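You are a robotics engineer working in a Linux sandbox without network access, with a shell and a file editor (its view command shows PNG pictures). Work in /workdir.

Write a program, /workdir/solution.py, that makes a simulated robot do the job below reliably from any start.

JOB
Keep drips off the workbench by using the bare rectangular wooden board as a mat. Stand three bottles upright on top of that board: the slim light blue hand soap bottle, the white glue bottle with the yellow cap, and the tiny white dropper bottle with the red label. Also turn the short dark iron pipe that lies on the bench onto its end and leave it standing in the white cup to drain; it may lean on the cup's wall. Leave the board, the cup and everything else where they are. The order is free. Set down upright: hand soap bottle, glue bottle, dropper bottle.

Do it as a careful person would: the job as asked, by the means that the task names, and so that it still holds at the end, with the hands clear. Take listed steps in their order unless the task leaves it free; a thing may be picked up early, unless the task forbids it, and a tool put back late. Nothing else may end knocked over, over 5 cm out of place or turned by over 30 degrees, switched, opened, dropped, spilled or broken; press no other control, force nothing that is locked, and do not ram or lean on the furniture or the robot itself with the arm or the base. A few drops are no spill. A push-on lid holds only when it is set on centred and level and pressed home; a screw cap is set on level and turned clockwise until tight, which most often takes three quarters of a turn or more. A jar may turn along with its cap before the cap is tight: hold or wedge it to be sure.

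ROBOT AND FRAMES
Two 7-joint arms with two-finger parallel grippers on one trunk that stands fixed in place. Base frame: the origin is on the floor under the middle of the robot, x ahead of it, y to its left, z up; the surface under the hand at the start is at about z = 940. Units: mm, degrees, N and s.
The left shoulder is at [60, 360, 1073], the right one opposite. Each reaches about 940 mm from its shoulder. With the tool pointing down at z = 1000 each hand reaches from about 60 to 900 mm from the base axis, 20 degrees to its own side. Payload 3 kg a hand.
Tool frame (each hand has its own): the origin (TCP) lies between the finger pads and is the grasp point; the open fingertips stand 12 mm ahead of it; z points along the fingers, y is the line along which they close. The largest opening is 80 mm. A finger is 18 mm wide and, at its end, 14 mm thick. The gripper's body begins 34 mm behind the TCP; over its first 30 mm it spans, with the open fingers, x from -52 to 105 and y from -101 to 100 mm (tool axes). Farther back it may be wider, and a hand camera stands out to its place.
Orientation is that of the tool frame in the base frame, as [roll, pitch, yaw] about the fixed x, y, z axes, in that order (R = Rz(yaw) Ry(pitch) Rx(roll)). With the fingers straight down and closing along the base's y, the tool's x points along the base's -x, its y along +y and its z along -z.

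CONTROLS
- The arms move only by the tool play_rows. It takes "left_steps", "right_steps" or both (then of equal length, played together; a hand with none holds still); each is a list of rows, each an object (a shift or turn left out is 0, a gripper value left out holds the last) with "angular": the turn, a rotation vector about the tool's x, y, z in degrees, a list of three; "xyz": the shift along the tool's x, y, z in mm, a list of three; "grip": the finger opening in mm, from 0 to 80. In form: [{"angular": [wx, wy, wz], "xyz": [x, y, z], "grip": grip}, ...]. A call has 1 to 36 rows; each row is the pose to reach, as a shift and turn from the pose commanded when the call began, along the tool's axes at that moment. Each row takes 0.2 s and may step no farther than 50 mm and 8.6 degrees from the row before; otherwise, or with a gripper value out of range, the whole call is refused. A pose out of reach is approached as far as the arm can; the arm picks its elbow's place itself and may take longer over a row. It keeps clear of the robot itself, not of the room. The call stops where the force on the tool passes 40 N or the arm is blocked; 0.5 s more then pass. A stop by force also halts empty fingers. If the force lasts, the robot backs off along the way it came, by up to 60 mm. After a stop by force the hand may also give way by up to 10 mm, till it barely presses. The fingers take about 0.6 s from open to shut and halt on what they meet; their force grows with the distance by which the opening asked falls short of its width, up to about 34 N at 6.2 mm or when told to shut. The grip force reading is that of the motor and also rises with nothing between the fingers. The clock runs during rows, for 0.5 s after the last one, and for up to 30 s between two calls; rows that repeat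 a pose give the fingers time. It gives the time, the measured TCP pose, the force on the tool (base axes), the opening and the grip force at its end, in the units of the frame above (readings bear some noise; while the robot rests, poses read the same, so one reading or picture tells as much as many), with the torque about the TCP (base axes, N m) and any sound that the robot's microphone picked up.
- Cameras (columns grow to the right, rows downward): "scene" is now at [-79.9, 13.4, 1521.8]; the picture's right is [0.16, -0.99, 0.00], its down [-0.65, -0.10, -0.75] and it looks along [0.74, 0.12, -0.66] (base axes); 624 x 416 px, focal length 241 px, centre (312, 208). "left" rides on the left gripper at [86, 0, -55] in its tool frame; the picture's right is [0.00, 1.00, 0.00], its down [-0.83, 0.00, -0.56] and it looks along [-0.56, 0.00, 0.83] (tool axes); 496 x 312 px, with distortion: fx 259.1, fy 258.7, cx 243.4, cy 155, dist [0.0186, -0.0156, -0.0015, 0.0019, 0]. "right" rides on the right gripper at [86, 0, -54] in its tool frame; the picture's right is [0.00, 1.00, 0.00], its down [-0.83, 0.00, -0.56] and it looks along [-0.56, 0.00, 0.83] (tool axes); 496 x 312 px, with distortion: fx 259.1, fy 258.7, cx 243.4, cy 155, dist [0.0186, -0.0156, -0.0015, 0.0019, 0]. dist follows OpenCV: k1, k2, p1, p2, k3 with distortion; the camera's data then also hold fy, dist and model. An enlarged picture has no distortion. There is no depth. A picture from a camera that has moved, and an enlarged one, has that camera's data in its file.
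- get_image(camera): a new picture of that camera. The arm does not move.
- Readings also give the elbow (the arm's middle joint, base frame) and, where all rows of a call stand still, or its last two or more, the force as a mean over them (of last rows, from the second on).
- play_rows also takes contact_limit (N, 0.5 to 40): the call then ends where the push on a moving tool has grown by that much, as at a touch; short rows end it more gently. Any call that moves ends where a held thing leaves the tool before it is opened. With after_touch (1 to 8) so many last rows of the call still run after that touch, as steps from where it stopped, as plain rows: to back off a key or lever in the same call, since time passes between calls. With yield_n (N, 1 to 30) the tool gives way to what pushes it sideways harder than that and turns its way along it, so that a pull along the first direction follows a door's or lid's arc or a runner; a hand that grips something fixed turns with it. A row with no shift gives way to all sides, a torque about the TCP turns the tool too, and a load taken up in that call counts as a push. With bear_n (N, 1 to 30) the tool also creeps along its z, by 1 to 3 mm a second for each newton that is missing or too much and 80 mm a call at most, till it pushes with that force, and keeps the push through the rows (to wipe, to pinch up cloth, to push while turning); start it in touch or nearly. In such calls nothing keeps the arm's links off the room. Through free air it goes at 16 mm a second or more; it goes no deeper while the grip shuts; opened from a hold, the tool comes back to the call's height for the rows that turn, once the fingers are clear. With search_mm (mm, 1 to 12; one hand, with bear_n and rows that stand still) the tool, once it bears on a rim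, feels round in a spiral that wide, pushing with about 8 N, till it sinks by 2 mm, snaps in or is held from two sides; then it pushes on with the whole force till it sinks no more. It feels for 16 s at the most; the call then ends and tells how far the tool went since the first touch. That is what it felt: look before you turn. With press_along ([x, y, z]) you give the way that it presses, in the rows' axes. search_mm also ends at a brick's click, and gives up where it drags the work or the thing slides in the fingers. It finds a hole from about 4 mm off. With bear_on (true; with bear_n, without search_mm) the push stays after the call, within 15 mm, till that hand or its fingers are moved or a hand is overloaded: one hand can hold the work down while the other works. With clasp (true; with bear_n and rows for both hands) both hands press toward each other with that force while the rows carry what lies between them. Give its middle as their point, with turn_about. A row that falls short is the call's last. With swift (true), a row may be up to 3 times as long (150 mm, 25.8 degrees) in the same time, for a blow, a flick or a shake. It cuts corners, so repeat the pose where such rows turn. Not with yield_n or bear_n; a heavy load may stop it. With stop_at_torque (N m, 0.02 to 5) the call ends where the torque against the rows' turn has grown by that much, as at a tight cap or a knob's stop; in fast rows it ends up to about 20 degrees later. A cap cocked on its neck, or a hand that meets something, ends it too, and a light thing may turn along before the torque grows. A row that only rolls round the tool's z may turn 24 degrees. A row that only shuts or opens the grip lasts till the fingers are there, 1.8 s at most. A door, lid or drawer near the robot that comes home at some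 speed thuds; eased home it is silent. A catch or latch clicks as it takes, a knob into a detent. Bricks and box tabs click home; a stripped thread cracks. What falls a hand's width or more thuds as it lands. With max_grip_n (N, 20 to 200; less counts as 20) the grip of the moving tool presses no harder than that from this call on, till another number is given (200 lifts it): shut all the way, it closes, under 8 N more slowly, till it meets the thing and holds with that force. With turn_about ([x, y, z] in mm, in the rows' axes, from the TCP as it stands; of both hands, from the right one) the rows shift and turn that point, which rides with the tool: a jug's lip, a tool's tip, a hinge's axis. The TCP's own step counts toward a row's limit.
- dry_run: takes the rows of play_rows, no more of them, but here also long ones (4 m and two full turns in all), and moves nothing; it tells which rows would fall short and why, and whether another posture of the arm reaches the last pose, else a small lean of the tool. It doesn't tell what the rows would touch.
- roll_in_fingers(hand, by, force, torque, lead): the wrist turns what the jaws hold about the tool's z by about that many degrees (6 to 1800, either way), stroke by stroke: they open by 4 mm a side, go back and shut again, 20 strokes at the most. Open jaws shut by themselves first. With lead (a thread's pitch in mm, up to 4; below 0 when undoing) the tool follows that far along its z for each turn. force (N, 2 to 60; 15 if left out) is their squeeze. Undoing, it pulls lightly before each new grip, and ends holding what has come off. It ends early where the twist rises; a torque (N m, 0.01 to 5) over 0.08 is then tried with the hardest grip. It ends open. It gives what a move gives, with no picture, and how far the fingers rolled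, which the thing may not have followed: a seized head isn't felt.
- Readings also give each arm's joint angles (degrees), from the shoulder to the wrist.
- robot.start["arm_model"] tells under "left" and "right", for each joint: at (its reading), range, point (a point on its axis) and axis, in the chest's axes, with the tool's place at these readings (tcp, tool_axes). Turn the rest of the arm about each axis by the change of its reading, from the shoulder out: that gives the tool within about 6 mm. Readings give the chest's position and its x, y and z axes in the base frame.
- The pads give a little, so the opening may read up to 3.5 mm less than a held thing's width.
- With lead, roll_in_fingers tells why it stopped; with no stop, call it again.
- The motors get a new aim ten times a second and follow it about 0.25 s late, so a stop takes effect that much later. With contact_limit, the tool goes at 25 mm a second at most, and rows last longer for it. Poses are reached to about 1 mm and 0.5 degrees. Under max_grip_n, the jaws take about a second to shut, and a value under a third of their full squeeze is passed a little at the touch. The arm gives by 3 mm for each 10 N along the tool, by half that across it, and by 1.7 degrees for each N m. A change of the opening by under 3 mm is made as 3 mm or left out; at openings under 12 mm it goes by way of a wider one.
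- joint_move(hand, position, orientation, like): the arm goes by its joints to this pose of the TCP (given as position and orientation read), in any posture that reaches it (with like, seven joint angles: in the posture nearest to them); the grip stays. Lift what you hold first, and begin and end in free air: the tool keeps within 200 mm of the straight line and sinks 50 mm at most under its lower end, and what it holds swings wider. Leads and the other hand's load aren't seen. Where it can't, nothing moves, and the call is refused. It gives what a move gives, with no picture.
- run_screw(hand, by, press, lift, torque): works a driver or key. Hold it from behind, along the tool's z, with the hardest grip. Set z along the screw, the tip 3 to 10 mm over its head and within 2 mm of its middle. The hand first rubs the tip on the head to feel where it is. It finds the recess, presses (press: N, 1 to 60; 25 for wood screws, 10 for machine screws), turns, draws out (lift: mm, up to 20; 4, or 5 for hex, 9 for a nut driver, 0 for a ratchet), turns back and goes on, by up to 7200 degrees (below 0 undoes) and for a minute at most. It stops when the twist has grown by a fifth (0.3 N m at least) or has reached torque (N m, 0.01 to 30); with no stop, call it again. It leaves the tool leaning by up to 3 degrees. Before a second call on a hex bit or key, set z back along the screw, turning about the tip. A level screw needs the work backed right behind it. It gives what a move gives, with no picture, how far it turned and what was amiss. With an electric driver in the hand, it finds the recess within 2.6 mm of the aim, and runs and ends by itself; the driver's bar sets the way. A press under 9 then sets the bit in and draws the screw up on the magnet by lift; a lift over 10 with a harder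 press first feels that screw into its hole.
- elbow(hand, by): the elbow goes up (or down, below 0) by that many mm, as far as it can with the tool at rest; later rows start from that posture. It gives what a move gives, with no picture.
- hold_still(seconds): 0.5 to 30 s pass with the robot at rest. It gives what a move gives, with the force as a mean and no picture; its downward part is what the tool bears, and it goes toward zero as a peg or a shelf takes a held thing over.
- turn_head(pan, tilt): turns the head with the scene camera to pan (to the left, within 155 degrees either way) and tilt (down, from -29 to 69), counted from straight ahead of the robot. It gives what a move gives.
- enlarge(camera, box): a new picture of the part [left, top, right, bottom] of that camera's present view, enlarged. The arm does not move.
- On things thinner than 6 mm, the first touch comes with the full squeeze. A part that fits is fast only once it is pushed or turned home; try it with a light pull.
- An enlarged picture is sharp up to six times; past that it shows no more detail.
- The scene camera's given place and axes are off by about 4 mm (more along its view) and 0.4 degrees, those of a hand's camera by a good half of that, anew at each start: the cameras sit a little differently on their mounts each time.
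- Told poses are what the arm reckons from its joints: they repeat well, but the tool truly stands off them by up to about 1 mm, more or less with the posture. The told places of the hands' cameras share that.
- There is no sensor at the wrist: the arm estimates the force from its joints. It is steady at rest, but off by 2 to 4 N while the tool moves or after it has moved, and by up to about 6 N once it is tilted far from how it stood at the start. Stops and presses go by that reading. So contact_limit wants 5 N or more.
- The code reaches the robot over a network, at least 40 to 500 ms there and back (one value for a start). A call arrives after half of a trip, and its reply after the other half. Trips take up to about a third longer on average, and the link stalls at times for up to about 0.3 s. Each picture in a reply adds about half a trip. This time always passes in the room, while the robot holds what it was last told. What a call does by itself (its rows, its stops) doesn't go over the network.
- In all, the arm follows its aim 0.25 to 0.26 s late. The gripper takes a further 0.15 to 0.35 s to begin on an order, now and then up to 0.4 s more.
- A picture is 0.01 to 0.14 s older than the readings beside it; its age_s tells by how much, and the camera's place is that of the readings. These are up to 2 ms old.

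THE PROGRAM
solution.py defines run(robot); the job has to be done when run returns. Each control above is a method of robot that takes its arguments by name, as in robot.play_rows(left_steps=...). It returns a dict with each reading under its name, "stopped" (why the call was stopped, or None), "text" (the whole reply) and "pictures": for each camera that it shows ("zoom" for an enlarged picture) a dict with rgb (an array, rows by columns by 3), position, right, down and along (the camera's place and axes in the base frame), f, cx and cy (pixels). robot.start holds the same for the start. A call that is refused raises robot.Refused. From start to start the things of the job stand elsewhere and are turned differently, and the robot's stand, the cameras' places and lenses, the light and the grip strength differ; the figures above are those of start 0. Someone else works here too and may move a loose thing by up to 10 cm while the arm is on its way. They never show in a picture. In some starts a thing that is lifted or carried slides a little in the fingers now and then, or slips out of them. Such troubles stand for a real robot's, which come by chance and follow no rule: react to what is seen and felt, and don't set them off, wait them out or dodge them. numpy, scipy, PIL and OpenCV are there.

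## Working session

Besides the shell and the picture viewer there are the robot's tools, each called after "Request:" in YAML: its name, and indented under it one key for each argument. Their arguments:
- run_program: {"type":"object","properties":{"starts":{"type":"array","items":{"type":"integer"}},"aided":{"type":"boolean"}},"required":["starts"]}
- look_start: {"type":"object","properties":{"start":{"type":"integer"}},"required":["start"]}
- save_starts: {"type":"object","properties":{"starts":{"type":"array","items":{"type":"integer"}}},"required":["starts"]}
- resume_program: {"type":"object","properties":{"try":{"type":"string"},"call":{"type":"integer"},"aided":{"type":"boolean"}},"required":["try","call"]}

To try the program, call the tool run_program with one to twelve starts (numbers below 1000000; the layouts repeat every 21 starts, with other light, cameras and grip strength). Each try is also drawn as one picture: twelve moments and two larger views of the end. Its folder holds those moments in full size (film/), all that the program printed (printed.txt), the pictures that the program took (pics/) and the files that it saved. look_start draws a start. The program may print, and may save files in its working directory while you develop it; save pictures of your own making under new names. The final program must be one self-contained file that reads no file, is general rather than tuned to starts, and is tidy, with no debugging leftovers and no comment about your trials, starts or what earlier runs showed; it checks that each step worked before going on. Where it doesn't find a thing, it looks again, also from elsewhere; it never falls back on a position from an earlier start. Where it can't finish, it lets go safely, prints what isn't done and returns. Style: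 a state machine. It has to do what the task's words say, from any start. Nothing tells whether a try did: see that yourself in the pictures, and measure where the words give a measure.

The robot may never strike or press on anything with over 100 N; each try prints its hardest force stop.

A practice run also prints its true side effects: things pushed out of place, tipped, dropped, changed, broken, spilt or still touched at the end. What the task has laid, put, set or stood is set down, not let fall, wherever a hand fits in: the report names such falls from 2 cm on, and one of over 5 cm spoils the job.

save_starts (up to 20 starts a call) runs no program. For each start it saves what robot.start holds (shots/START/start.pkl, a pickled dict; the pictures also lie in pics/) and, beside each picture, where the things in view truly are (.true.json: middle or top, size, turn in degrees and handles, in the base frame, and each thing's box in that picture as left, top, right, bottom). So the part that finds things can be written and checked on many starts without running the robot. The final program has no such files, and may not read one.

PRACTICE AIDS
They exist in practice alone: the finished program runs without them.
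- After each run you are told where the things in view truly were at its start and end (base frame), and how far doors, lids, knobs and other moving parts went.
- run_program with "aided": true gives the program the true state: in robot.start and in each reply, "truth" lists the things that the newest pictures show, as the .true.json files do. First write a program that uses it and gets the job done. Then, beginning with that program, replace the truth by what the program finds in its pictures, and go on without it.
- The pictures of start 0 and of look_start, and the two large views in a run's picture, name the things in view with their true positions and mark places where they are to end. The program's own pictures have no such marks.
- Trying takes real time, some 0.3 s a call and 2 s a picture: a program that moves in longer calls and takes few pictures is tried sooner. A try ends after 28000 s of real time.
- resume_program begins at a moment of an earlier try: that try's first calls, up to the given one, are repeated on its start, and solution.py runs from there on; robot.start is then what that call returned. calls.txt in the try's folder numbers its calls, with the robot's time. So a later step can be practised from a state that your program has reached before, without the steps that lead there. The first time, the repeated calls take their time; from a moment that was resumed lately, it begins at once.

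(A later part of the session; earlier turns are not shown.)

```bash
cd /workdir; cat src/d_plan.py
```

```text
# ------------------------------------------------------------------ planning

FAR = 100.0
MIN_CLEARANCE = 4.0
APPROACH = 70.0
LIFT = 34.0
TRAVEL_Z = 1310.0
SLIDE_ALLOWANCE = 24.0
GRASP_DEPTH = 25.0


def distance_field(heights):
    """For each level and cell, the distance to the nearest column."""
    reach = int(FAR / CELL)
    squares = np.full((LEVELS + 2 * reach,) + heights.shape, FAR ** 2, np.float32)
    rises = (CELL * np.arange(reach, dtype=np.float32))[:, None, None]
    for level in range(LEVELS + reach):
        empty = (heights < BENCH_Z + CELL * max(level, 3)).astype(np.uint8)
        flat = np.minimum(cv2.distanceTransform(empty, cv2.DIST_L2, 5), reach) * np.float32(CELL)
        np.minimum(squares[level:level + reach], flat ** 2 + rises ** 2, out=squares[level:level + reach])
    return np.sqrt(squares[:-reach])


class World:
    """What is known of the bench: the job's things, and all else as a height map."""

    def __init__(self, clutter, front, board, things):
        self.clutter, self.front, self.board, self.things = clutter, front, board, things
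        self.distances = distance_field(clutter.heights)
        self.bare = clutter.heights < BENCH_Z + 10

    def was_bare(self, thing):
        """The share of the thing's place that was free of clutter when all the job's things were last seen."""
        return self.bare[self.clutter.cells(thing.at(np.linspace(5, thing.shape.length - 5, 10)))].mean()

    def keeping(self, shapes):
        """The same world with only these of the job's things in it."""
        world = copy.copy(self)
        world.things = {shape: thing for shape, thing in self.things.items() if shape in shapes}
        return world

    def slimmed(self):
        """The same world with the clutter a little thinner, for a thing that is too hemmed in to get at otherwise."""
        world = copy.copy(self)
        world.clutter = HeightMap(self.clutter.origin, ndimage.grey_erosion(self.clutter.heights, (3, 3)))
        world.distances = distance_field(world.clutter.heights)
        return world

    def merged(self, without):
        """The same world with the job's things, but for these, raised into the height map: quicker to search."""
        xy, heights = self.clutter.places(), self.clutter.heights
        for thing in (thing for shape, thing in self.things.items() if shape not in without):
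            for height in np.linspace(0, thing.shape.length, 20):
                centre, radius = thing.at(height), thing.shape.radius_at(height)
                top = centre[2] + radius * np.hypot(*thing.axis[:2]) + 2
                covered = np.linalg.norm(xy - centre[:2], axis=-1) < radius + 2
                heights = np.where(covered, np.maximum(heights, top), heights)
        world = self.keeping(())
        world.distances = distance_field(heights)
        return world

    def gaps(self, poses, points, without=()):
        """For each pose of the tool, the least clearance of points that ride with it."""
        parts = np.array_split(poses, len(poses) // 300 + 1)
        return np.concatenate([self.clearance(to_base(part, points), without).min(1) for part in parts])

    def clearance(self, points, without=()):
        """Distance from each point to the nearest thing that it must not touch."""
        level = np.clip(np.rint((points[..., 2] - BENCH_Z) / CELL).astype(int), 0, len(self.distances) - 1)
        gap = self.distances[(level,) + self.clutter.cells(points)]
        # High above the back of the bench nothing has been surveyed.
        gap = np.minimum(gap, np.maximum(self.front + 510 - points[..., 0], BENCH_Z + 230 - points[..., 2]))
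        if "bench" not in without:
            gap = np.minimum(gap, 5 * (points[..., 2] - BENCH_Z))
        if "board" not in without:
            gap = np.minimum(gap, self.board.clearance(points))
        for shape, thing in self.things.items():
            if shape not in without:
                gap = np.minimum(gap, thing.distance(points))
        return gap

    def room_beside(self, thing):
        """How far a lying thing is from all but what it lies on, and from rolling off that."""
        heights = np.linspace(0, thing.shape.length, 12)
        axis, radii = thing.at(heights), thing.shape.radius_at(heights)
        gap = self.clearance(axis, (thing.shape, "bench", "board")) - radii
        if thing.foot[2] > Board.TOP:
            return min(gap.min(), self.board.inset(thing.middle) - 20)
        return min(gap.min(), (-self.board.inset(axis) - radii).min(), thing.middle[0] - self.front - 20)


def risk(clearance):
    """The cost of passing this close to something."""
    return np.where(clearance < MIN_CLEARANCE, np.inf, 20 * np.exp(-np.maximum(clearance, 0) / 9))


def dislike(poses, tried, alike):
    """The cost of poses that differ by less than alike from ones that have been tried."""
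    return sum(8 * (np.abs(poses - pose).max(-1) < alike) for pose in tried)


@dataclass
class Grasp:
    hand: str
    pose: np.ndarray
    held: Thing
    opening: float
    cost: float

    @property
    def slant(self):
        """The tool's tilt at which the held thing stands upright."""
        return np.degrees(np.arctan2(-self.held.axis[0], -self.held.axis[2]))

    def poses_for(self, spots, yaws, lying=False):
        """Tool poses that stand the held thing on the spots, or lay it there as it lay."""
        poses = np.column_stack([spots, yaws, np.full(len(spots), self.pose[4] if lying else self.slant)])
        if lying:
            return shifted(poses, self.held.shape.radius * UP - tool_axes(poses) @ self.held.middle)
        return shifted(poses, -tool_axes(poses) @ self.held.foot)


@dataclass
class SetDown:
    pose: np.ndarray
    rise: float
    opening: float
    cost: float

    @property
    def above(self):
        return shifted(self.pose, self.rise * UP)


def spread_out(downs):
    """The best few of the set-downs, no two of them alike."""
    kept = []
    for down in downs:
        if len(kept) < 4 and all(np.abs(down.pose - other.pose).max() > 70 for other in kept):
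            kept.append(down)
    return kept


@dataclass
class Move:
    """A grasp and a set-down: on the "board", in the "cup", on its "end" for now, or lying in the "open".

    For a push that gets a thing "clear" of its neighbours, they are the two ends of the stroke.
    """
    grasp: Grasp
    goal: str
    down: SetDown
    cost: float

    @property
    def poses(self):
        return np.r_[self.grasp.pose, self.down.pose]


def strokes(shape):
    """The pushes to try on a lying thing: on its ends, straight or aslant, and on its sides."""
    on_ends = [(height, 0, turn + slant) for height, turn in ((-25, 0), (shape.length + 25, 180)) for slant in (-25, 0, 25)]
    heights = np.linspace(14, shape.heights[1] - 14, 3)
    return on_ends + [(height, -side * (shape.radius + 17), side * 90) for height in heights for side in (-1, 1)]


@dataclass
class Room:
    """Balls that an arm and its hand will fill later. The room for taking a lying thing has to be kept free."""
    centres: np.ndarray
    radii: np.ndarray
    kept_free: bool

    def crowding(self, thing):
        """The cost of having the thing where it is."""
        gap = (thing.distance(self.centres) - self.radii).min()
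        return np.inf if self.kept_free and gap < 12 else risk(max(gap, MIN_CLEARANCE))


class Planner:
    """Chooses grasps, set-down poses and paths that keep clear of the world."""

    def __init__(self, world, arms, shunned=(), reserved=()):
        self.world, self.arms, self.shunned, self.reserved = world, arms, shunned, reserved
        self.free_spots = functools.cache(self.free_spots)

    @staticmethod
    def yaws(hand, step=15.0):
        return SIDE[hand] * np.arange(-255.0, 106.0, step)

    def link_gap(self, hand, joints, without):
        centres, radii = self.arms[hand].links(joints)
        over_bench = np.where(centres[..., 0] > self.world.front - radii, centres[..., 2] - BENCH_Z, FAR)
        return (np.minimum(self.world.clearance(centres, without + ("bench", "board")), over_bench) - radii).min(1)

    def arm_cost(self, hand, poses, without):
        arm = self.arms[hand]
        cost = np.full(len(poses), np.inf)
        flange = poses[:, :3] - 207 * tool_axes(poses)[..., 2]
        near = np.linalg.norm(flange - arm.shoulder, axis=1) < 810
        if near.any():
            joints, miss = arm.solve(poses[near])
            cost[near] = arm.strain(joints, miss) + risk(self.link_gap(hand, joints, without))
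        return cost + np.maximum(-arm.side * poses[:, 1] - 100, 0) / 25

    def keeps_posture(self, hand, joints, path, shape):
        """Whether the links stay clear along the path; a wrist that passes through straight can make the elbow sink."""
        arm, poses = self.arms[hand], sampled(path, 10, 3)
        postures = arm.track(joints, poses)
        elbows, usual = (arm.forward(each)[2][:, 3] for each in (postures, arm.solve(poses)[0]))
        return (usual - elbows)[:, 2].max() < 80 and self.link_gap(hand, postures, (shape,)).min() > 0

    def visit_cost(self, hand, poses, opening, rise, without):
        """The cost of coming to each pose along the fingers, and of rising from it."""
        points = hand_points(opening)
        stations = [poses, shifted(poses, rise * UP), backed(poses, APPROACH),
                    shifted(poses, rise / 2 * UP), backed(poses, APPROACH / 2)]
        arm, gap = self.arm_cost(hand, poses, without), np.full(len(poses), FAR)
        for station in stations:
            alive = np.isfinite(arm) & (gap >= MIN_CLEARANCE)
            gap[alive] = np.minimum(gap[alive], self.world.gaps(station[alive], points, without))
        for station in stations[1:3]:
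            alive = np.isfinite(arm) & (gap >= MIN_CLEARANCE)
            arm[alive] = np.maximum(arm[alive], self.arm_cost(hand, station[alive], without))
        return arm + risk(gap) + np.abs(poses[:, 3]) / 250

    def upright_grasps(self, hand, thing, fine):
        """Poses that take an upright thing near its top, and how poor a hold each is."""
        if thing.shape is PIPE:
            depths, tilts = [GRASP_DEPTH], np.arange(-20, 21, 10)
        elif fine:
            depths, tilts = GRASP_DEPTH - np.array([0, 7, 14]), np.arange(-80, 81, 5)
        else:
            depths, tilts = [GRASP_DEPTH], np.arange(-60, 61, 10)
        shortfalls, yaws = ((0, 3.5, 7), self.yaws(hand, 7.5)) if fine else ((0,), self.yaws(hand))
        depth, short, yaw, tilt = grid(depths, shortfalls, yaws, tilts).T
        poses = np.column_stack([thing.at(thing.shape.length - depth), yaw, tilt])
        poses = shifted(poses, -(short * np.sign(tilt))[:, None] * heading(yaw))
        return poses, (tilt / 35) ** 2 + (GRASP_DEPTH - depth) / 5 + short

    @staticmethod
    def low_poses(hand, thing, height, turn):
        """Poses at a point of a lying thing's axis, turned so much from it, with the fingertips just off the ground."""
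        yaws = azimuth(thing.axis) + turn + 180.0 * np.arange(-2, 3)
        heights, yaw, tilt = grid([height], yaws[np.abs(SIDE[hand] * yaws + 75) <= 195], np.arange(-45, 46, 5)).T
        fingertip = 12 * np.cos(np.radians(tilt)) + 9 * np.abs(np.sin(np.radians(tilt)))
        rise = np.maximum(1, fingertip + 2.5 - thing.shape.radius)
        return np.column_stack([thing.at(heights) + np.outer(rise, UP), yaw, tilt])

    def lying_grasps(self, hand, thing, height, keep_lying):
        """Poses that take a lying thing across at this height, and how poor a hold each is."""
        poses = self.low_poses(hand, thing, height, 0)
        cost = abs(height - thing.shape.length / 2) / 40
        if keep_lying:
            return poses, cost + (poses[:, 4] / 45) ** 2
        slant = np.abs(poses[:, 4] + np.where(heading(poses[:, 3]) @ thing.axis > 0, 90, -90))
        cost += (slant / 50) ** 4 / (1 if thing.shape is PIPE else 4)
        return poses[slant < 91], cost[slant < 91]

    def holds(self, hand, thing, fine, keep_lying):
        """Yields the thing as the shut jaws will have it, by how much they turn it, and the poses with their costs.

        A thing that is to stay lying may be taken anywhere along its body, and askew if it has the room to swing.
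        """
        shape = thing.shape
        if thing.upright:
            yield thing, 0, *self.upright_grasps(hand, thing, fine)
        elif keep_lying:
            needed = min(self.world.room_beside(thing), 4) - 2
            for height, skew in grid(np.linspace(12, shape.heights[1] - 12, 5), range(-24, 25, 12) if fine else [0]):
                swung = thing.turned(skew, height)
                if self.world.room_beside(swung) > needed:
                    yield swung, abs(skew), *self.lying_grasps(hand, swung, height, True)
        else:
            heights = (70, 85) if shape is PIPE else shape.heights[1] - np.array([12, 24])
            for height, way_up in itertools.product(heights, [thing] + [thing.reversed()] * (shape is PIPE)):
                yield way_up, 0, *self.lying_grasps(hand, way_up, height, False)

    def grasps(self, hand, thing, fine, keep_lying):
        """All clear grasps of the thing, the best first."""
        shape, found = thing.shape, []
        for held, skew, poses, cost in self.holds(hand, thing, fine, keep_lying):
            width = 2 * (min(shape.radius, 12.6) if thing.upright else shape.radius)
            opening = width + (13 if fine else 24) + skew / 2
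            cost = cost + skew / 6 + self.visit_cost(hand, poses, opening, 90, (shape,))
            poses, cost = poses[np.isfinite(cost)], cost[np.isfinite(cost)]
            cost += risk(1.5 * np.array([held.in_tool(pose).distance(HAND_POINTS).min() for pose in poses])) / 4
            cost += dislike(poses, self.shunned, 12)
            found += [Grasp(hand, poses[i], held.in_tool(poses[i]), opening, cost[i])
                      for i in np.flatnonzero(np.isfinite(cost))]
        return sorted(found, key=lambda grasp: grasp.cost)

    def rated(self, grasp, spots, cost, rise, lying=False, opening=None):
        """The clear ways to set the held thing down at the spots, the best first."""
        shape, yaws = grasp.held.shape, self.yaws(grasp.hand)
        opening = opening or grasp.opening
        poses = grasp.poses_for(np.repeat(spots, len(yaws), 0), np.tile(yaws, len(spots)), lying)
        cost = np.repeat(cost, len(yaws)) + self.visit_cost(grasp.hand, poses, opening, rise, (shape,))
        cost += risk(self.world.gaps(poses, grasp.held.points(), (shape, "bench", "board")))
        cost += np.abs(poses[:, 3] - grasp.pose[3]) / 200
        return [SetDown(poses[i], rise, opening, cost[i]) for i in np.argsort(cost) if np.isfinite(cost[i])]

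    def crowding(self, shape, spots):
        """The cost of standing the shape on each spot, for the moves that are still to come."""
        return np.array([sum(room.crowding(Thing(shape, spot)) for room in self.reserved) for spot in spots])

    def on_board(self, grasp):
        shape = grasp.held.shape
        spots = self.world.board.on_top(grid((-60, 0, 60), (-31, 31)))
        # Corners leave the most room, and a short bottle is easier to reach in front of tall ones.
        cost = np.array([0, 0, 1, 1, 0, 0]) + (1 if shape is DROPPER else -1) * (spots[:, 0] - spots[:, 0].mean()) / 80
        cost += 1 - SIDE[grasp.hand] * (spots[:, 1] - spots[:, 1].mean()) / 100
        for thing in self.world.things.values():
            if thing.shape is not shape:
                cost += risk(thing.distance(spots + 10 * UP) - 20)
        return self.rated(grasp, spots, cost + self.crowding(shape, spots), 40)

    def in_cup(self, grasp):
        floor = self.world.things[CUP].at(CUP_FLOOR)
        return self.rated(grasp, floor[None], np.zeros(1), CUP.length + 35, opening=2 * PIPE.radius + 7)

    def free_spots(self, taker, shape):
        """Open places on the bench or the board, and the cost for the taker of reaching down to each."""
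        board = self.world.board
        spots = grid(self.world.front + np.arange(70, 330, 40), np.arange(-480, 481, 40), [BENCH_Z])
        spots = np.concatenate([spots, board.on_top(grid((-65, -30, 30, 65), (-35, 0, 35)))])
        raised = spots[:, 2] > BENCH_Z
        room = np.minimum(self.world.clearance(spots + 10 * UP, (shape, "bench", "board")),
                          np.where(raised, 60, -board.inset(spots)))
        usable = (room > 45) & (spots[:, 0] >= self.world.front + 70)
        spots, room = spots[usable], room[usable]
        options = grid(np.arange(len(spots)), SIDE[taker] * np.array([30, -15, -60]), (0, 10))
        tops = spots[options[:, 0].astype(int)] + (shape.length - GRASP_DEPTH) * UP
        cost = self.visit_cost(taker, np.column_stack([tops, options[:, 1:]]), 50, 90, (shape,)) + options[:, 2] / 10
        return spots, cost.reshape(len(spots), 6).min(1) + risk(room / 3)

    def on_bench(self, grasp, taker, lying):
        """Set-downs at an open place where the taker can get the thing."""
        spots, cost = self.free_spots(taker, grasp.held.shape)
        cost = cost + np.linalg.norm(spots - grasp.pose[:3], axis=1) / 70
        if grasp.held.shape is not PIPE:
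            cost += self.crowding(grasp.held.shape, spots)
        if lying:
            cost += risk(self.world.clearance(spots + 50 * UP, (grasp.held.shape, "bench", "board")) / 6)
            cost[spots[:, 2] > BENCH_Z] = np.inf
        best = [i for i in np.argsort(cost)[:14] if np.isfinite(cost[i])]
        return self.rated(grasp, spots[best], cost[best], 40, lying) if best else []

    def set_downs(self, grasp, goal):
        if goal == "board":
            return self.on_board(grasp)
        if goal == "cup":
            return self.in_cup(grasp)
        if goal == "open":
            return self.on_bench(grasp, grasp.hand, True)
        home = self.world.things[CUP] if grasp.held.shape is PIPE else self.world.board
        return self.on_bench(grasp, self.hands_for(home)[0], False)

    @staticmethod
    def hands_for(thing):
        return sorted(HANDS, key=lambda hand: -SIDE[hand] * thing.middle[1])

    def moves_to(self, hand, thing, goal):
        found = []
        for fine in (False, True):
            downs = {}
            for grasp in self.grasps(hand, thing, fine, goal == "open"):
                kind = (round(grasp.slant), round(float(grasp.held.foot @ grasp.held.axis) / 10))
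                if kind not in downs and len(downs) < 16 and all(grasp.cost < move.cost + 2 for move in found):
                    downs[kind] = spread_out(self.set_downs(grasp, goal))
                found += [Move(grasp, goal, down, grasp.cost + down.cost) for down in downs.get(kind, [])]
            if any(move.grasp.cost < 10 for move in found):
                break
        return found

    def pushes(self, hand, thing, height, across, turn):
        """Strokes of the shut fingers that bring a lying thing to where it is easy to take.

        They begin at this height along it and this far to its left, and their way is turned by this much from it.
        """
        shape, found = thing.shape, []
        left, way = heading(azimuth(thing.axis) + np.array([90, turn]))
        starts = np.concatenate([shifted(self.low_poses(hand, thing, height, twist)[::2], (across + shift) * left)
                                 for twist in np.arange(0, 180, 22.5) for shift in (-5, 0, 5)])
        gaps = np.min([thing.distance(to_base(backed(starts, back), hand_points(0))) for back in (0, 10, 20)], (0, 2))
        cornerwise = np.abs(np.sin(np.radians(2 * (starts[:, 3] - azimuth(thing.axis)))))
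        cost = self.visit_cost(hand, starts, 0, 40, (shape,)) + risk(2 * gaps) / 4
        needed = min(self.world.room_beside(thing), 4) - 4
        for distance in range(25, 251, 25):
            moved = Thing(shape, thing.foot + distance * way, thing.axis)
            ends = shifted(starts, np.outer(distance + gaps, way))
            alive = np.isfinite(cost)
            cost[alive] = np.maximum(cost[alive], self.visit_cost(hand, ends[alive], 0, 40, (shape,)))
            if np.isinf(cost).all() or self.world.room_beside(moved) < needed:
                break
            ease = min([grasp.cost for taker in HANDS for grasp in self.grasps(taker, moved, False, True)] + [np.inf])
            total = 12 + 4 * bool(turn % 180) + 4 * cornerwise + distance / 25 + ease + cost
            total += dislike(starts, self.shunned, 12)
            found += [Move(Grasp(hand, starts[i], moved.in_tool(ends[i]), 0, cost[i]), "clear",
                           SetDown(ends[i], 40, 0, ease), total[i]) for i in np.flatnonzero(np.isfinite(total))]
            if ease < 8:
                break
        return found

    def moves(self, shape, detour=False):
        """The ways to bring the thing a step nearer to where it belongs, or else to an open place; the best first."""
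        thing, found = self.world.things[shape], []
        if detour:
            goal = "end" if thing.upright else "open"
        else:
            goal = "board" if shape is not PIPE else "cup" if thing.upright else "end"
        for hand in self.hands_for(self.world.things[CUP] if goal == "cup" else thing):
            found += self.moves_to(hand, thing, goal)
            if any(move.cost < 22 for move in found):
                break
            if goal == "open":
                found += [move for stroke in strokes(shape) for move in self.pushes(hand, thing, *stroke)]
        return sorted(found, key=lambda move: move.cost)

    def best_move(self, shape):
        moves = self.moves(shape) or self.moves(shape, detour=True)
        return moves[0] if moves else None

    def room_at(self, hand, poses, kept_free):
        arm = self.arms[hand]
        centres, radii = arm.links(arm.solve(poses)[0])
        stations = np.concatenate([poses, backed(poses, APPROACH), shifted(poses, LIFT * UP)])
        points = to_base(stations, hand_points(60)).reshape(-1, 3)
        return Room(np.concatenate([*centres, points]), np.r_[np.tile(radii, len(poses)), np.zeros(len(points))], kept_free)

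    def rooms_for(self, move):
        """The room that a move needs at its grasp, and at a set-down that is only a step on the way."""
        hand, start, end = move.grasp.hand, move.grasp.pose, move.down.pose
        if move.goal == "clear":
            return [self.room_at(hand, np.linspace(start, end, 4), True)]
        rooms = [self.room_at(hand, start[None], not self.world.things[move.grasp.held.shape].upright)]
        return rooms if move.goal == "board" else rooms + [self.room_at(hand, end[None], False)]

    def fall_cost(self, middles, shape):
        """How bad a fall from each place would be: from high up, beside other things or at the bench's edge."""
        ground = np.where(self.world.board.inset(middles) > 0, Board.TOP, BENCH_Z)
        landings = np.column_stack([middles[:, :2], np.full(len(middles), BENCH_Z + 60)])
        room = self.world.clearance(landings, (shape, "bench", "board"))
        from_edge = middles[:, 0] - self.world.front
        return (middles[:, 2] - ground) / 25 + 8 * np.exp(-room / 50) + np.maximum(90 - from_edge, 0) ** 2 / 600

    def passing_cost(self, hand, poses, opening, load, ends):
        """The cost of passing through each pose; where a path ends, it may be tight.

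        A load is kept low and over open ground, in case it slips; an empty hand is kept above the loose things.
        """
        points, without = hand_points(opening)[::2], ()
        cost = np.maximum(BENCH_Z + 250 - poses[:, 2], 0) / 100
        if load is not None:
            points, without = np.concatenate([points, load.points(SLIDE_ALLOWANCE)]), (load.shape,)
            cost = self.fall_cost(to_base(poses, load.middle[None])[:, 0], load.shape)
        gap = self.world.merged(without).gaps(poses, points)
        cost += risk(np.where(ends, np.maximum(gap, MIN_CLEARANCE), gap))
        clear = np.isfinite(cost)
        cost[clear] += self.arm_cost(hand, poses[clear], without) / 2
        return cost

    def route(self, hand, start, goal, opening, load=None):
        """The poses from above start to above goal on the cheapest way through a lattice of detours, or None."""
        line = sampled([start, (start + goal) / 2, goal], 20, 8)
        aside = heading(azimuth(goal - start) + 90)
        sideways, levels = np.arange(-200, 201, 20.0), np.arange(min(start[2], goal[2]), TRAVEL_Z + 30, 20)
        middle = len(sideways) // 2
        station, offset, level = grid(np.arange(len(line)), sideways, levels).T
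        poses = shifted(line[station.astype(int)], offset[:, None] * aside)
        poses[:, 2] = level
        steps_to_end = np.minimum(station, len(line) - 1 - station)
        for end, pose in ((0, start), (len(line) - 1, goal)):
            poses[station == end, 2] = np.maximum(level[station == end], pose[2])
        usable = np.abs(offset) <= 20 * steps_to_end
        costs = np.full(len(poses), np.inf)
        costs[usable] = self.passing_cost(hand, poses[usable], opening, load, steps_to_end[usable] == 0)
        costs, poses = costs.reshape(len(line), len(sideways), -1), poses.reshape(len(line), len(sideways), -1, 5)
        for end, pose in ((0, start), (-1, goal)):
            costs[end, middle] += np.where(levels > pose[2] - 20, np.abs(levels - pose[2]) / 100, np.inf)
        steps = grid((-1, 0, 1), (-1, 0, 1)).astype(int)
        total, choices = costs[0], []
        for cost in costs[1:]:
            padded = np.pad(total, 1, constant_values=np.inf)
            options = np.array([np.roll(padded, -step, (0, 1))[1:-1, 1:-1] + 0.5 * np.linalg.norm(step)
                                for step in steps])
            total = options.min(0) + cost
            choices.append(options.argmin(0))
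        if np.isinf(total[middle]).all():
            return None
        nodes = [np.array([middle, total[middle].argmin()])]
        for choice in choices[::-1]:
            nodes.insert(0, nodes[0] + steps[choice[tuple(nodes[0])]])
        return [layer[tuple(node)] for layer, node in zip(poses, nodes)]

    def carrying_route(self, grasp, start, down):
        return self.route(grasp.hand, start, down.above, 2 * grasp.held.shape.radius, grasp.held)

    def carried(self, moves):
        """Yields the best few moves with their carrying routes; a route that has to go high counts against its move."""
        tried, routed = [], []
        for _ in range(min(len(moves), 10)):
            move = min(moves, key=lambda move: move.cost + dislike(move.poses, tried, 40))
            tried.append(move.poses)
            if move.goal == "clear":
                yield move, [move.grasp.pose]
                continue
            way = self.carrying_route(move.grasp, shifted(move.grasp.pose, LIFT * UP), move.down)
            if way:
                hop = max(pose[2] for pose in way) - max(move.grasp.pose[2] + LIFT, move.down.above[2])
                if hop < 45 and not routed:
                    yield move, way
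                else:
                    routed.append((move.cost + hop / 15, move, way))
        yield from (entry[1:] for entry in sorted(routed, key=lambda entry: entry[0]))


def next_moves(world, arms, shapes, shunned):
    """Lists of moves, one a thing: first for the things that the others hinder little, at last the detours.

    Short and lying things are easier to handle before tall ones stand on the board: one of them leads, and
    what is near it comes next. A bottle that is in the way of a lying thing is moved, even from the board.
    """
    lying = [shape for shape in shapes if not world.things[shape].upright]
    shapes = sorted(shapes, key=lambda shape: world.things[shape].distance(world.things[(lying + shapes)[0]].middle))
    ideal = {shape: Planner(world.keeping((shape, CUP)), arms).best_move(shape) for shape in shapes}
    rooms = {shape: Planner(world, arms).rooms_for(move) for shape, move in ideal.items() if move}

    def moves(shape, detour=False):
        reserved = [room for other in rooms if other is not shape for room in rooms[other]]
        return Planner(world, arms, shunned, reserved).moves(shape, detour)

    hindered = []
    for shape in rooms:
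        found = moves(shape, detour=shape in lying and ideal[shape].goal in ("open", "clear"))
        hindrance = found[0].grasp.cost - ideal[shape].grasp.cost if found else np.inf
        if hindrance < 6:
            yield found
        else:
            hindered.append((hindrance, found))
    yield from (found for _, found in sorted(hindered, key=lambda entry: entry[0]))
    yield from (moves(shape, detour=True) for shape in lying)
    in_the_way = [shape for shape in BOTTLES if shape in world.things and shape not in lying
                  and any(np.isinf(needed[0].crowding(world.things[shape])) for needed in rooms.values())]
    yield from (moves(shape) for shape in in_the_way if shape not in shapes)
    yield from (moves(shape, detour=True) for shape in in_the_way)
    yield from (moves(shape, detour=True) for shape in shapes if shape not in lying + in_the_way)
```

```bash
cd /workdir; cat src/e_rig.py src/f_job.py
```

```text
# -------------------------------------------------------------------- the rig

class Setback(Exception):
    """A step did not work."""


class Rig:
    """The robot's arms and cameras, in terms of poses and views."""

    def __init__(self, robot):
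        self.robot = robot
        self.arms = {hand: ArmModel(hand, robot.start) for hand in HANDS}
        self.poses = {hand: np.zeros(5) for hand in HANDS}
        self.mounts = {hand: np.zeros(6) for hand in HANDS}
        self.note(robot.start)

    def note(self, reading):
        self.reading = reading
        for hand in HANDS:
            position, axes = self.frame(hand)
            before = self.poses[hand][3]
            yaw = before + (azimuth(axes[:, 1]) - 90 - before + 180) % 360 - 180
            self.poses[hand] = np.r_[position, yaw, np.degrees(np.arctan2(-axes[2, 0], -axes[2, 2]))]

    def frame(self, hand):
        turn = Rotation.from_euler("xyz", self.reading[f"{hand}_orientation"], degrees=True)
        return np.array(self.reading[f"{hand}_position"], float), turn.as_matrix()

    def joints(self, hand):
        return np.array(self.reading[f"{hand}_joint angles"], float)

    def width(self, hand):
        return self.reading[f"{hand}_grip_width"]

    def rows(self, hand, poses):
        position, axes = self.frame(hand)
        turns = Rotation.from_matrix(axes.T @ tool_axes(poses)).as_rotvec(degrees=True)
        return [{"xyz": shift.tolist(), "angular": turn.tolist()}
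                for shift, turn in zip((poses[:, :3] - position) @ axes, turns)]

    def reaches(self, hand, path):
        """Whether the arm can go through these poses from where it is."""
        return "fall short" not in self.robot.dry_run(**{f"{hand}_steps": self.rows(hand, np.array(path))})["text"]

    def play(self, lines, **options):
        """Plays the poses of each hand, one a row, in as many calls as needed; gives the reason if that is stopped."""
        turns = [np.linalg.norm(np.diff(line[:, 3:], axis=0, prepend=line[:1, 3:]), axis=1) for line in lines.values()]
        turned = np.cumsum(np.max(turns, 0))
        call = np.floor(np.arange(len(turned)) / 35 + turned / 120)
        for number in np.unique(call):
            part = np.flatnonzero(call == number)
            steps = {f"{hand}_steps": self.rows(hand, line[np.append(part, part[-1])]) for hand, line in lines.items()}
            self.note(self.robot.play_rows(**steps, **options))
            if self.reading["stopped"]:
                return self.reading["stopped"]
            for hand, line in lines.items():
                miss = self.poses[hand] - line[part[-1]]
                if np.linalg.norm(miss[:3]) > 5 or np.linalg.norm(miss[3:]) > 2:
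                    raise Setback(f"the {hand} hand fell short")
        return None

    def follow(self, hand, path, step, **options):
        stopped = path and self.play({hand: sampled([self.poses[hand]] + path, step, 6)[1:]}, **options)
        if stopped:
            raise Setback(stopped)

    def move_both(self, goals):
        count = max(len(sampled([self.poses[hand], goals[hand]], 40, 6)) for hand in HANDS)
        stopped = self.play({hand: np.linspace(self.poses[hand], goals[hand], count)[1:] for hand in HANDS})
        if stopped:
            raise Setback(stopped)

    def unwind(self, hand):
        """Brings the arm back to its usual posture if it has drifted far from it."""
        usual = self.arms[hand].solve(self.poses[hand][None])[0][0]
        if np.abs(usual - self.joints(hand)).max() > 25:
            pose = {key: self.reading[f"{hand}_{key}"] for key in ("position", "orientation")}
            with contextlib.suppress(self.robot.Refused):
                self.note(self.robot.joint_move(hand=hand, like=usual.tolist(), **pose))

    def touch(self, hand, goal):
        """Creeps toward the goal; tells whether something was met before it."""
        return bool(self.play({hand: sampled([self.poses[hand], goal], 2.5, 1)[1:]}, contact_limit=5))

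    def grip(self, hand, opening):
        self.note(self.robot.play_rows(**{f"{hand}_steps": [{"grip": float(min(opening, 80))}, {}]}))

    def look(self, camera):
        """A new view, with the robot's own body masked."""
        view = View(camera, self.robot.get_image(camera=camera)["pictures"][camera])
        view.mount(self.mounts[camera])
        for hand in HANDS:
            for side in (1, -1):
                points = to_base(self.poses[hand], finger_points(self.width(hand), side))
                view.hide(points[:18])
                view.hide(points[12:])
            if hand != camera:
                view.hide(to_base(self.poses[hand], HAND_POINTS))
        return view


# ---------------------------------------------------------- the state machine

MAX_SURVEYS = 40
MAX_FRUITLESS = 5
MAX_SETBACKS = 6


def is_placed(world, shape):
    thing, cup = world.things.get(shape), world.things.get(CUP)
    if thing is None or not thing.upright:
        return False
    if shape is PIPE:
        return cup is not None and encloses(cup, thing)
    return thing.foot[2] > Board.TOP - 10 and world.board.inset(thing.foot) > shape.radius


def thinned(way):
    return way[:-1:len(way) // 12 + 1] + way[-1:]


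class Job:
    """Each state is a method that does one step, checks it and returns the next state.

    calibrate -> survey -> choose -> approach -> align -> reach -> take -> lift -> carry -> lower -> release
    -> withdraw, and from there to survey again, until choose finds nothing left to do. A thing that has fallen
    where the fingers do not fit round it goes reach -> push -> withdraw. A setback leads to recover.
    """

    def __init__(self, robot):
        self.rig = Rig(robot)
        self.near = rough_front(View("scene", robot.start["pictures"]["scene"]))
        self.casts = {}
        self.world = None
        self.surveys = self.fruitless = self.setbacks = 0
        self.failed_grasps, self.slid = [], []
        self.grasp = self.down = self.goal = self.way_in = self.way_over = self.way_out = None
        self.held_width = None

    def run(self):
        state = self.calibrate
        while state is not None:
            try:
                state = state()
            except (Setback, self.rig.robot.Refused) as setback:
                print(f"{state.__name__}: {setback}")
                self.setbacks += 1
                state = self.recover if self.setbacks < MAX_SETBACKS else self.finish

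    # ---- helpers

    @property
    def hand(self):
        return self.grasp.hand

    @property
    def shape(self):
        return self.grasp.held.shape

    @property
    def pose(self):
        return self.rig.poses[self.hand]

    @property
    def holding(self):
        return self.held_width is not None and 8 < self.rig.width(self.hand) < 2 * self.shape.radius + 6

    def check_hold(self):
        if not self.holding:
            raise Setback(f"the {self.shape.name} is not in the fingers")

    def rest_pose(self, hand):
        return np.array([max(self.near + 60, 350), SIDE[hand] * 430, TRAVEL_Z, 0, 5.0])

    def scan(self, stations):
        """Views from both hands at each station: x, a shift in y, yaw and tilt."""
        views = {hand: [] for hand in HANDS}
        for x, shift, yaw, tilt in stations:
            self.rig.move_both({hand: np.array([x, SIDE[hand] * 255 - 10 + shift, TRAVEL_Z, yaw, tilt])
                                for hand in HANDS})
            for hand in HANDS:
                views[hand].append(self.rig.look(hand))
        return views

    def close_view(self):
        view = self.rig.look(self.hand)
        sort_colours(view, self.casts[self.hand])
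        return view

    def travel(self, way, goal, step):
        for leg in (way[:1], way[1:], [goal]):
            self.rig.follow(self.hand, leg, step)

    def adopt(self, moves):
        """Takes up the best of the moves for which there is a clear way that the arm can follow."""
        planner = Planner(self.world, self.rig.arms)
        for move, way_over in planner.carried(moves):
            grasp, down, hand = move.grasp, move.down, move.grasp.hand
            start, ready = self.rig.poses[hand], backed(grasp.pose, APPROACH)
            way_in = planner.route(hand, start, ready, grasp.opening)
            if way_in is None:
                continue
            legs = (way_in, [ready, grasp.pose], way_over, [down.pose, backed(down.pose, APPROACH)])
            if (planner.keeps_posture(hand, self.rig.joints(hand), sum(legs, [start]), grasp.held.shape)
                    and self.rig.reaches(hand, sum(map(thinned, legs), []))):
                self.grasp, self.down, self.goal, self.way_in, self.way_over = grasp, down, move.goal, way_in, way_over
                return True
        return False

    def turn_back(self):
        """Makes the place where the thing was taken the goal."""
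        self.goal, self.down = "back", SetDown(self.grasp.pose, 40, self.grasp.opening, 0)

    # ---- states

    def calibrate(self):
        """Measures how each hand camera sits on its mount."""
        x = min(self.near + 180, 590)
        views = self.scan([(x - 60, -60, 0, 5), (x - 60, 60, -50, 0), (x + 40, 60, 0, 20), (x - 40, 0, 0, -15),
                           (x, -60, 50, 0), (x + 40, -60, 0, 5)])
        for hand in HANDS:
            self.rig.mounts[hand] = mounting_error(views[hand], self.near + 70)
        return self.survey

    def survey(self):
        """Maps the bench and finds the things, which also checks what has been set down.

        After a survey that led to nothing, the next one looks from other places.
        """
        self.grasp = None
        aside = (0, 45, -55, 15, -25)[self.fruitless % 5]
        self.surveys += 1
        self.fruitless += 1
        rows = np.linspace(self.near + 60, min(self.near + 300, 660), 4)
        views = self.scan([(x, aside + shift * (-1) ** row, 0, 5)
                           for row, x in enumerate(rows) for shift in (-110, 0, 110)])
        self.rig.move_both({hand: self.rest_pose(hand) for hand in HANDS})
        for hand in HANDS:
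            self.rig.unwind(hand)
            measure_surfaces(views[hand])
        for hand in HANDS:
            self.casts[hand] = colour_cast(views[hand])
            for view in views[hand]:
                sort_colours(view, self.casts[hand])
        self.world = read_bench(views["left"] + views["right"], self.near, self.world)
        self.setbacks = 0
        return self.choose

    def choose(self):
        """Picks the next move; while a thing is missing, it looks again first."""
        if self.world is not None:
            if self.fruitless > 2:
                self.world = self.world.slimmed()
            left = [shape for shape in WORK if not is_placed(self.world, shape)]
            if not left or self.surveys >= MAX_SURVEYS:
                return self.finish
            things = self.world.things
            found = [shape for shape in left if shape in things and (shape is not PIPE or CUP in things)]
            options = next_moves(self.world, self.rig.arms, found, self.failed_grasps)
            if (found == left or self.fruitless > 1) and any(map(self.adopt, options)):
                self.fruitless = 0
                return self.approach
        return self.survey if self.fruitless < MAX_FRUITLESS else self.finish

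    def approach(self):
        self.way_out = []
        self.failed_grasps.append(self.grasp.pose.copy())
        self.rig.grip(self.hand, self.grasp.opening)
        self.travel(self.way_in, backed(self.grasp.pose, APPROACH), 40)
        return self.align

    def align(self):
        """Makes sure that the thing is still there, and aims at it."""
        expected = self.world.things[self.shape]
        seen = seen_close(expected, self.close_view(), tool_axes(self.pose)[:, 1])
        if seen is None:
            raise Setback(f"the {self.shape.name} is not where it was")
        self.grasp.pose[:3] += seen.middle - expected.middle
        self.rig.follow(self.hand, [backed(self.grasp.pose, APPROACH)], 20)
        return self.reach

    def reach(self):
        self.way_out = [self.pose]
        self.rig.follow(self.hand, [self.grasp.pose], 5, contact_limit=9)
        return self.push if self.goal == "clear" else self.take

    def push(self):
        """Slides a hemmed-in thing clear, as far as it goes easily."""
        self.rig.play({self.hand: sampled([self.pose, self.down.pose], 5, 1)[1:]}, contact_limit=9)
        self.world.things[self.shape] = self.grasp.held.in_base(self.pose)
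        self.way_out = [backed(self.pose, APPROACH)]
        return self.withdraw

    def take(self):
        self.rig.grip(self.hand, 0)
        self.held_width = self.rig.width(self.hand)
        self.check_hold()
        self.failed_grasps.pop()
        return self.lift

    def lift(self):
        """Raises the thing; one that slides in the fingers is put back, to be taken anew."""
        self.way_out = []
        start = self.pose
        for height, step in ((start[2] + LIFT, 10), (self.way_over[0][2], 25)):
            self.rig.follow(self.hand, [shifted(start, (height - start[2]) * UP)], step)
            self.check_hold()
            if abs(self.rig.width(self.hand) - self.held_width) > 0.6 and self.slid.count(self.shape) < 2:
                self.slid.append(self.shape)
                self.turn_back()
                return self.lower
        return self.carry

    def carry(self):
        """Brings the thing over its goal; over the cup, makes sure that it is still there, and aims at it."""
        self.travel(self.way_over, self.down.above, 25)
        self.check_hold()
        if self.goal == "cup":
            view, expected = self.close_view(), self.world.things[CUP]
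            view.hide(self.grasp.held.in_base(self.pose).points(SLIDE_ALLOWANCE))
            seen = cup_seen_close(expected, view)
            if seen is None:
                raise Setback("the cup is not where it was")
            self.down.pose[:3] += seen.foot - expected.foot
            self.rig.follow(self.hand, [self.down.above], 20)
        return self.lower

    def lower(self):
        """Lowers the thing until it rests: two touches at one height tell that it does."""
        height = np.inf
        for _ in range(6):
            if not self.rig.touch(self.hand, shifted(self.down.pose, -8 * UP)):
                raise Setback(f"nothing bears the {self.shape.name}")
            self.check_hold()
            height, before = self.pose[2], height
            if abs(height - before) < 2:
                break
        if height > self.down.pose[2] + GRASP_DEPTH + 14:
            raise Setback(f"something is in the way of the {self.shape.name}")
        return self.release

    def release(self):
        self.way_out = [backed(self.pose, APPROACH)]
        self.world.things[self.shape] = self.grasp.held.in_base(self.down.pose)
        self.held_width = None
        self.rig.grip(self.hand, self.down.opening)
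        if self.rig.width(self.hand) < self.down.opening - 5:
            raise Setback("the fingers did not open")
        return self.withdraw

    def withdraw(self):
        way_out, self.way_out = self.way_out, []
        self.rig.follow(self.hand, way_out, 15)
        rest = self.rest_pose(self.hand)
        way = Planner(self.world, self.rig.arms).route(self.hand, self.pose, rest, self.rig.width(self.hand))
        self.travel(way or [shifted(self.pose, 60 * UP), rest], rest, 40)
        self.rig.grip(self.hand, 80)
        return self.survey

    def recover(self):
        """Puts back what the hand still holds, or failing that sets it down below; then makes way for a new survey."""
        if self.grasp is None:
            return self.survey if self.fruitless < MAX_FRUITLESS else self.finish
        if not self.holding:
            self.held_width = None
            if self.way_out:
                self.rig.grip(self.hand, self.grasp.opening)
            return self.withdraw
        if self.goal == "back":
            self.rig.touch(self.hand, shifted(self.pose, -300 * UP))
            return self.release
        self.turn_back()
        self.way_over = Planner(self.world, self.rig.arms).carrying_route(self.grasp, self.pose, self.down)
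        return self.carry if self.way_over else self.recover

    def finish(self):
        left = [shape.name for shape in WORK if self.world is None or not is_placed(self.world, shape)]
        print("Not done: " + ", ".join(left) + "." if left else "Done.")
        return None


def run(robot):
    Job(robot).run()
```

```bash
cd /workdir; tail -n 45 solution.py; ls runs | tail -30; awk 'NR>=225' runs/019_start105/calls.txt | cut -c1-150 | grep -v get_image | head -90
```

```text
            return self.withdraw
        if self.goal == "back":
            self.rig.touch(self.hand, shifted(self.pose, -300 * UP))
            return self.release
        self.turn_back()
        self.way_over = Planner(self.world, self.rig.arms).carrying_route(self.grasp, self.pose, self.down)
        return self.carry if self.way_over else self.recover

    def finish(self):
        left = [shape.name for shape in WORK if self.world is None or not is_placed(self.world, shape)]
        print("Not done: " + ", ".join(left) + "." if left else "Done.")
        return None


def run(robot):
    Job(robot).run()

def run(robot):
    import pickle
    np.set_printoptions(precision=1,suppress=True,linewidth=200)
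    T={}
    class R:
        start=dict(pickle.load(open('/workdir/shots/105/start.pkl','rb')),**{k:v for k,v in robot.start.items() if k.startswith(('left_','right_'))}); Refused=robot.Refused
        def __getattr__(s,k): return getattr(robot,k)
    rig=Rig(R()); h='right'
    def show(w):
        for t in robot.get_image(camera='scene')['truth']+robot.get_image(camera=h)['truth']: T[t['name']]=t
        p=T['iron pipe nipple']; print(w,rig.poses[h],rig.reading[h+'_force'],p['centre'],p['yaw'],T['mixing cup']['centre'],(rig.reading.get('stopped') or '')[:60])
        return np.array(p['centre'],float),p['yaw']
    c,yaw=show('start'); rig.grip(h,0)
    def pose(c,yaw,tilt,along):
        p=np.r_[c+along*heading(np.float64(yaw+90)),yaw,tilt]; a=np.radians(tilt)
        edge=tool_axes(p)@np.array([9*np.sign(tilt),0,12]); return shifted(p,12.6*UP-edge)
    for tilt,depth,way in ((-30,1,1),(-30,2.5,-1)):
        y=90+((yaw-180+90)%180-90); p=pose(c,y,tilt,0)
        rig.follow(h,[np.r_[p[:2],max(rig.poses[h][2],1030),p[3:]]],40); rig.follow(h,[shifted(p,20*UP)],20); show('above')
        print(rig.touch(h,shifted(p,-8*UP))); show('touch')
        q=shifted(rig.poses[h],-depth*UP); rig.play({h:q[None]}); show('press')
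        for k in (20,40):
            rig.play({h:sampled([rig.poses[h],shifted(q,way*k*heading(np.float64(y+90)))],5,1)[1:]}); show(f'drag{k}')
        rig.follow(h,[shifted(rig.poses[h],50*UP)],10); c,yaw=show('up')
    # sideways roll by the top edge, away from the cup
    y=90+((yaw-180+90)%180-90); p=shifted(pose(c,y,-30,0),[0,-5,0])
    rig.follow(h,[shifted(p,20*UP)],20); print(rig.touch(h,shifted(p,-8*UP))); q=rig.poses[h].copy(); show('touch')
    rig.play({h:sampled([q,shifted(q,[0,30,-1])],5,1)[1:]}); show('roll'); robot.hold_still(seconds=2); show('later'); robot.hold_still(seconds=5); show('later')
011_start34
012_start33
013_start25
013_start33
013_start38
013_start55
014_start64
014_start67
014_start73
014_start75
014_start76
014_start77
014_start80
014_start82
015_start63
015_start65
015_start68
015_start70
015_start74
015_start75
016_start68
017_start100
017_start101
017_start102
017_start103
017_start104
017_start105
019_start105
020_start105
021_start105
226 338.9 s play_rows
229 340.6 s play_rows
232 342.1 s play_rows
235 343.8 s play_rows
238 345.5 s play_rows
241 347.0 s play_rows
244 349.3 s play_rows
247 351.2 s play_rows
250 352.5 s play_rows
253 354.2 s play_rows
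256 355.9 s play_rows
259 359.1 s play_rows
260 389.1 s dry_run
261 390.5 s play_rows
262 391.5 s play_rows
263 396.2 s play_rows
264 398.2 s play_rows
266 399.4 s play_rows
267 403.1 s play_rows
268 404.7 s play_rows
269 406.3 s play_rows
270 407.2 s play_rows
271 408.4 s play_rows
272 409.5 s play_rows
273 410.9 s play_rows
274 412.7 s play_rows
275 415.2 s play_rows
276 420.7 s play_rows
277 421.7 s play_rows
278 423.1 s play_rows
279 425.1 s joint_move
280 427.6 s play_rows
283 429.9 s play_rows
286 432.3 s play_rows
289 433.8 s play_rows
292 435.5 s play_rows
295 437.8 s play_rows
298 439.3 s play_rows
301 441.0 s play_rows
304 442.9 s play_rows
307 444.4 s play_rows
310 446.2 s play_rows
313 448.5 s play_rows
316 452.2 s play_rows
317 482.3 s dry_run
318 483.6 s play_rows
319 484.6 s play_rows
320 489.4 s play_rows
321 491.3 s play_rows
323 492.5 s play_rows
324 496.0 s play_rows
325 497.9 s play_rows
326 499.4 s play_rows
327 500.4 s play_rows
328 501.4 s play_rows
329 504.1 s play_rows
330 505.1 s play_rows
331 509.4 s play_rows
332 510.6 s play_rows
333 511.8 s play_rows
334 513.5 s play_rows
335 516.2 s play_rows
336 522.3 s play_rows
337 523.3 s play_rows
338 524.6 s play_rows
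339 527.0 s play_rows
342 529.3 s play_rows
345 531.0 s play_rows
348 532.5 s play_rows
351 534.2 s play_rows
354 535.9 s play_rows
357 537.3 s play_rows
360 539.0 s play_rows
363 540.7 s play_rows
366 542.1 s play_rows
369 543.9 s play_rows
372 546.2 s play_rows
375 549.9 s play_rows
376 580.0 s dry_run
377 581.4 s play_rows
378 582.3 s play_rows
379 586.9 s play_rows
380 588.8 s play_rows
381 590.4 s play_rows
383 591.6 s play_rows
384 595.2 s play_rows
385 596.5 s play_rows
386 598.1 s play_rows
387 599.1 s play_rows
388 600.0 s play_rows
```

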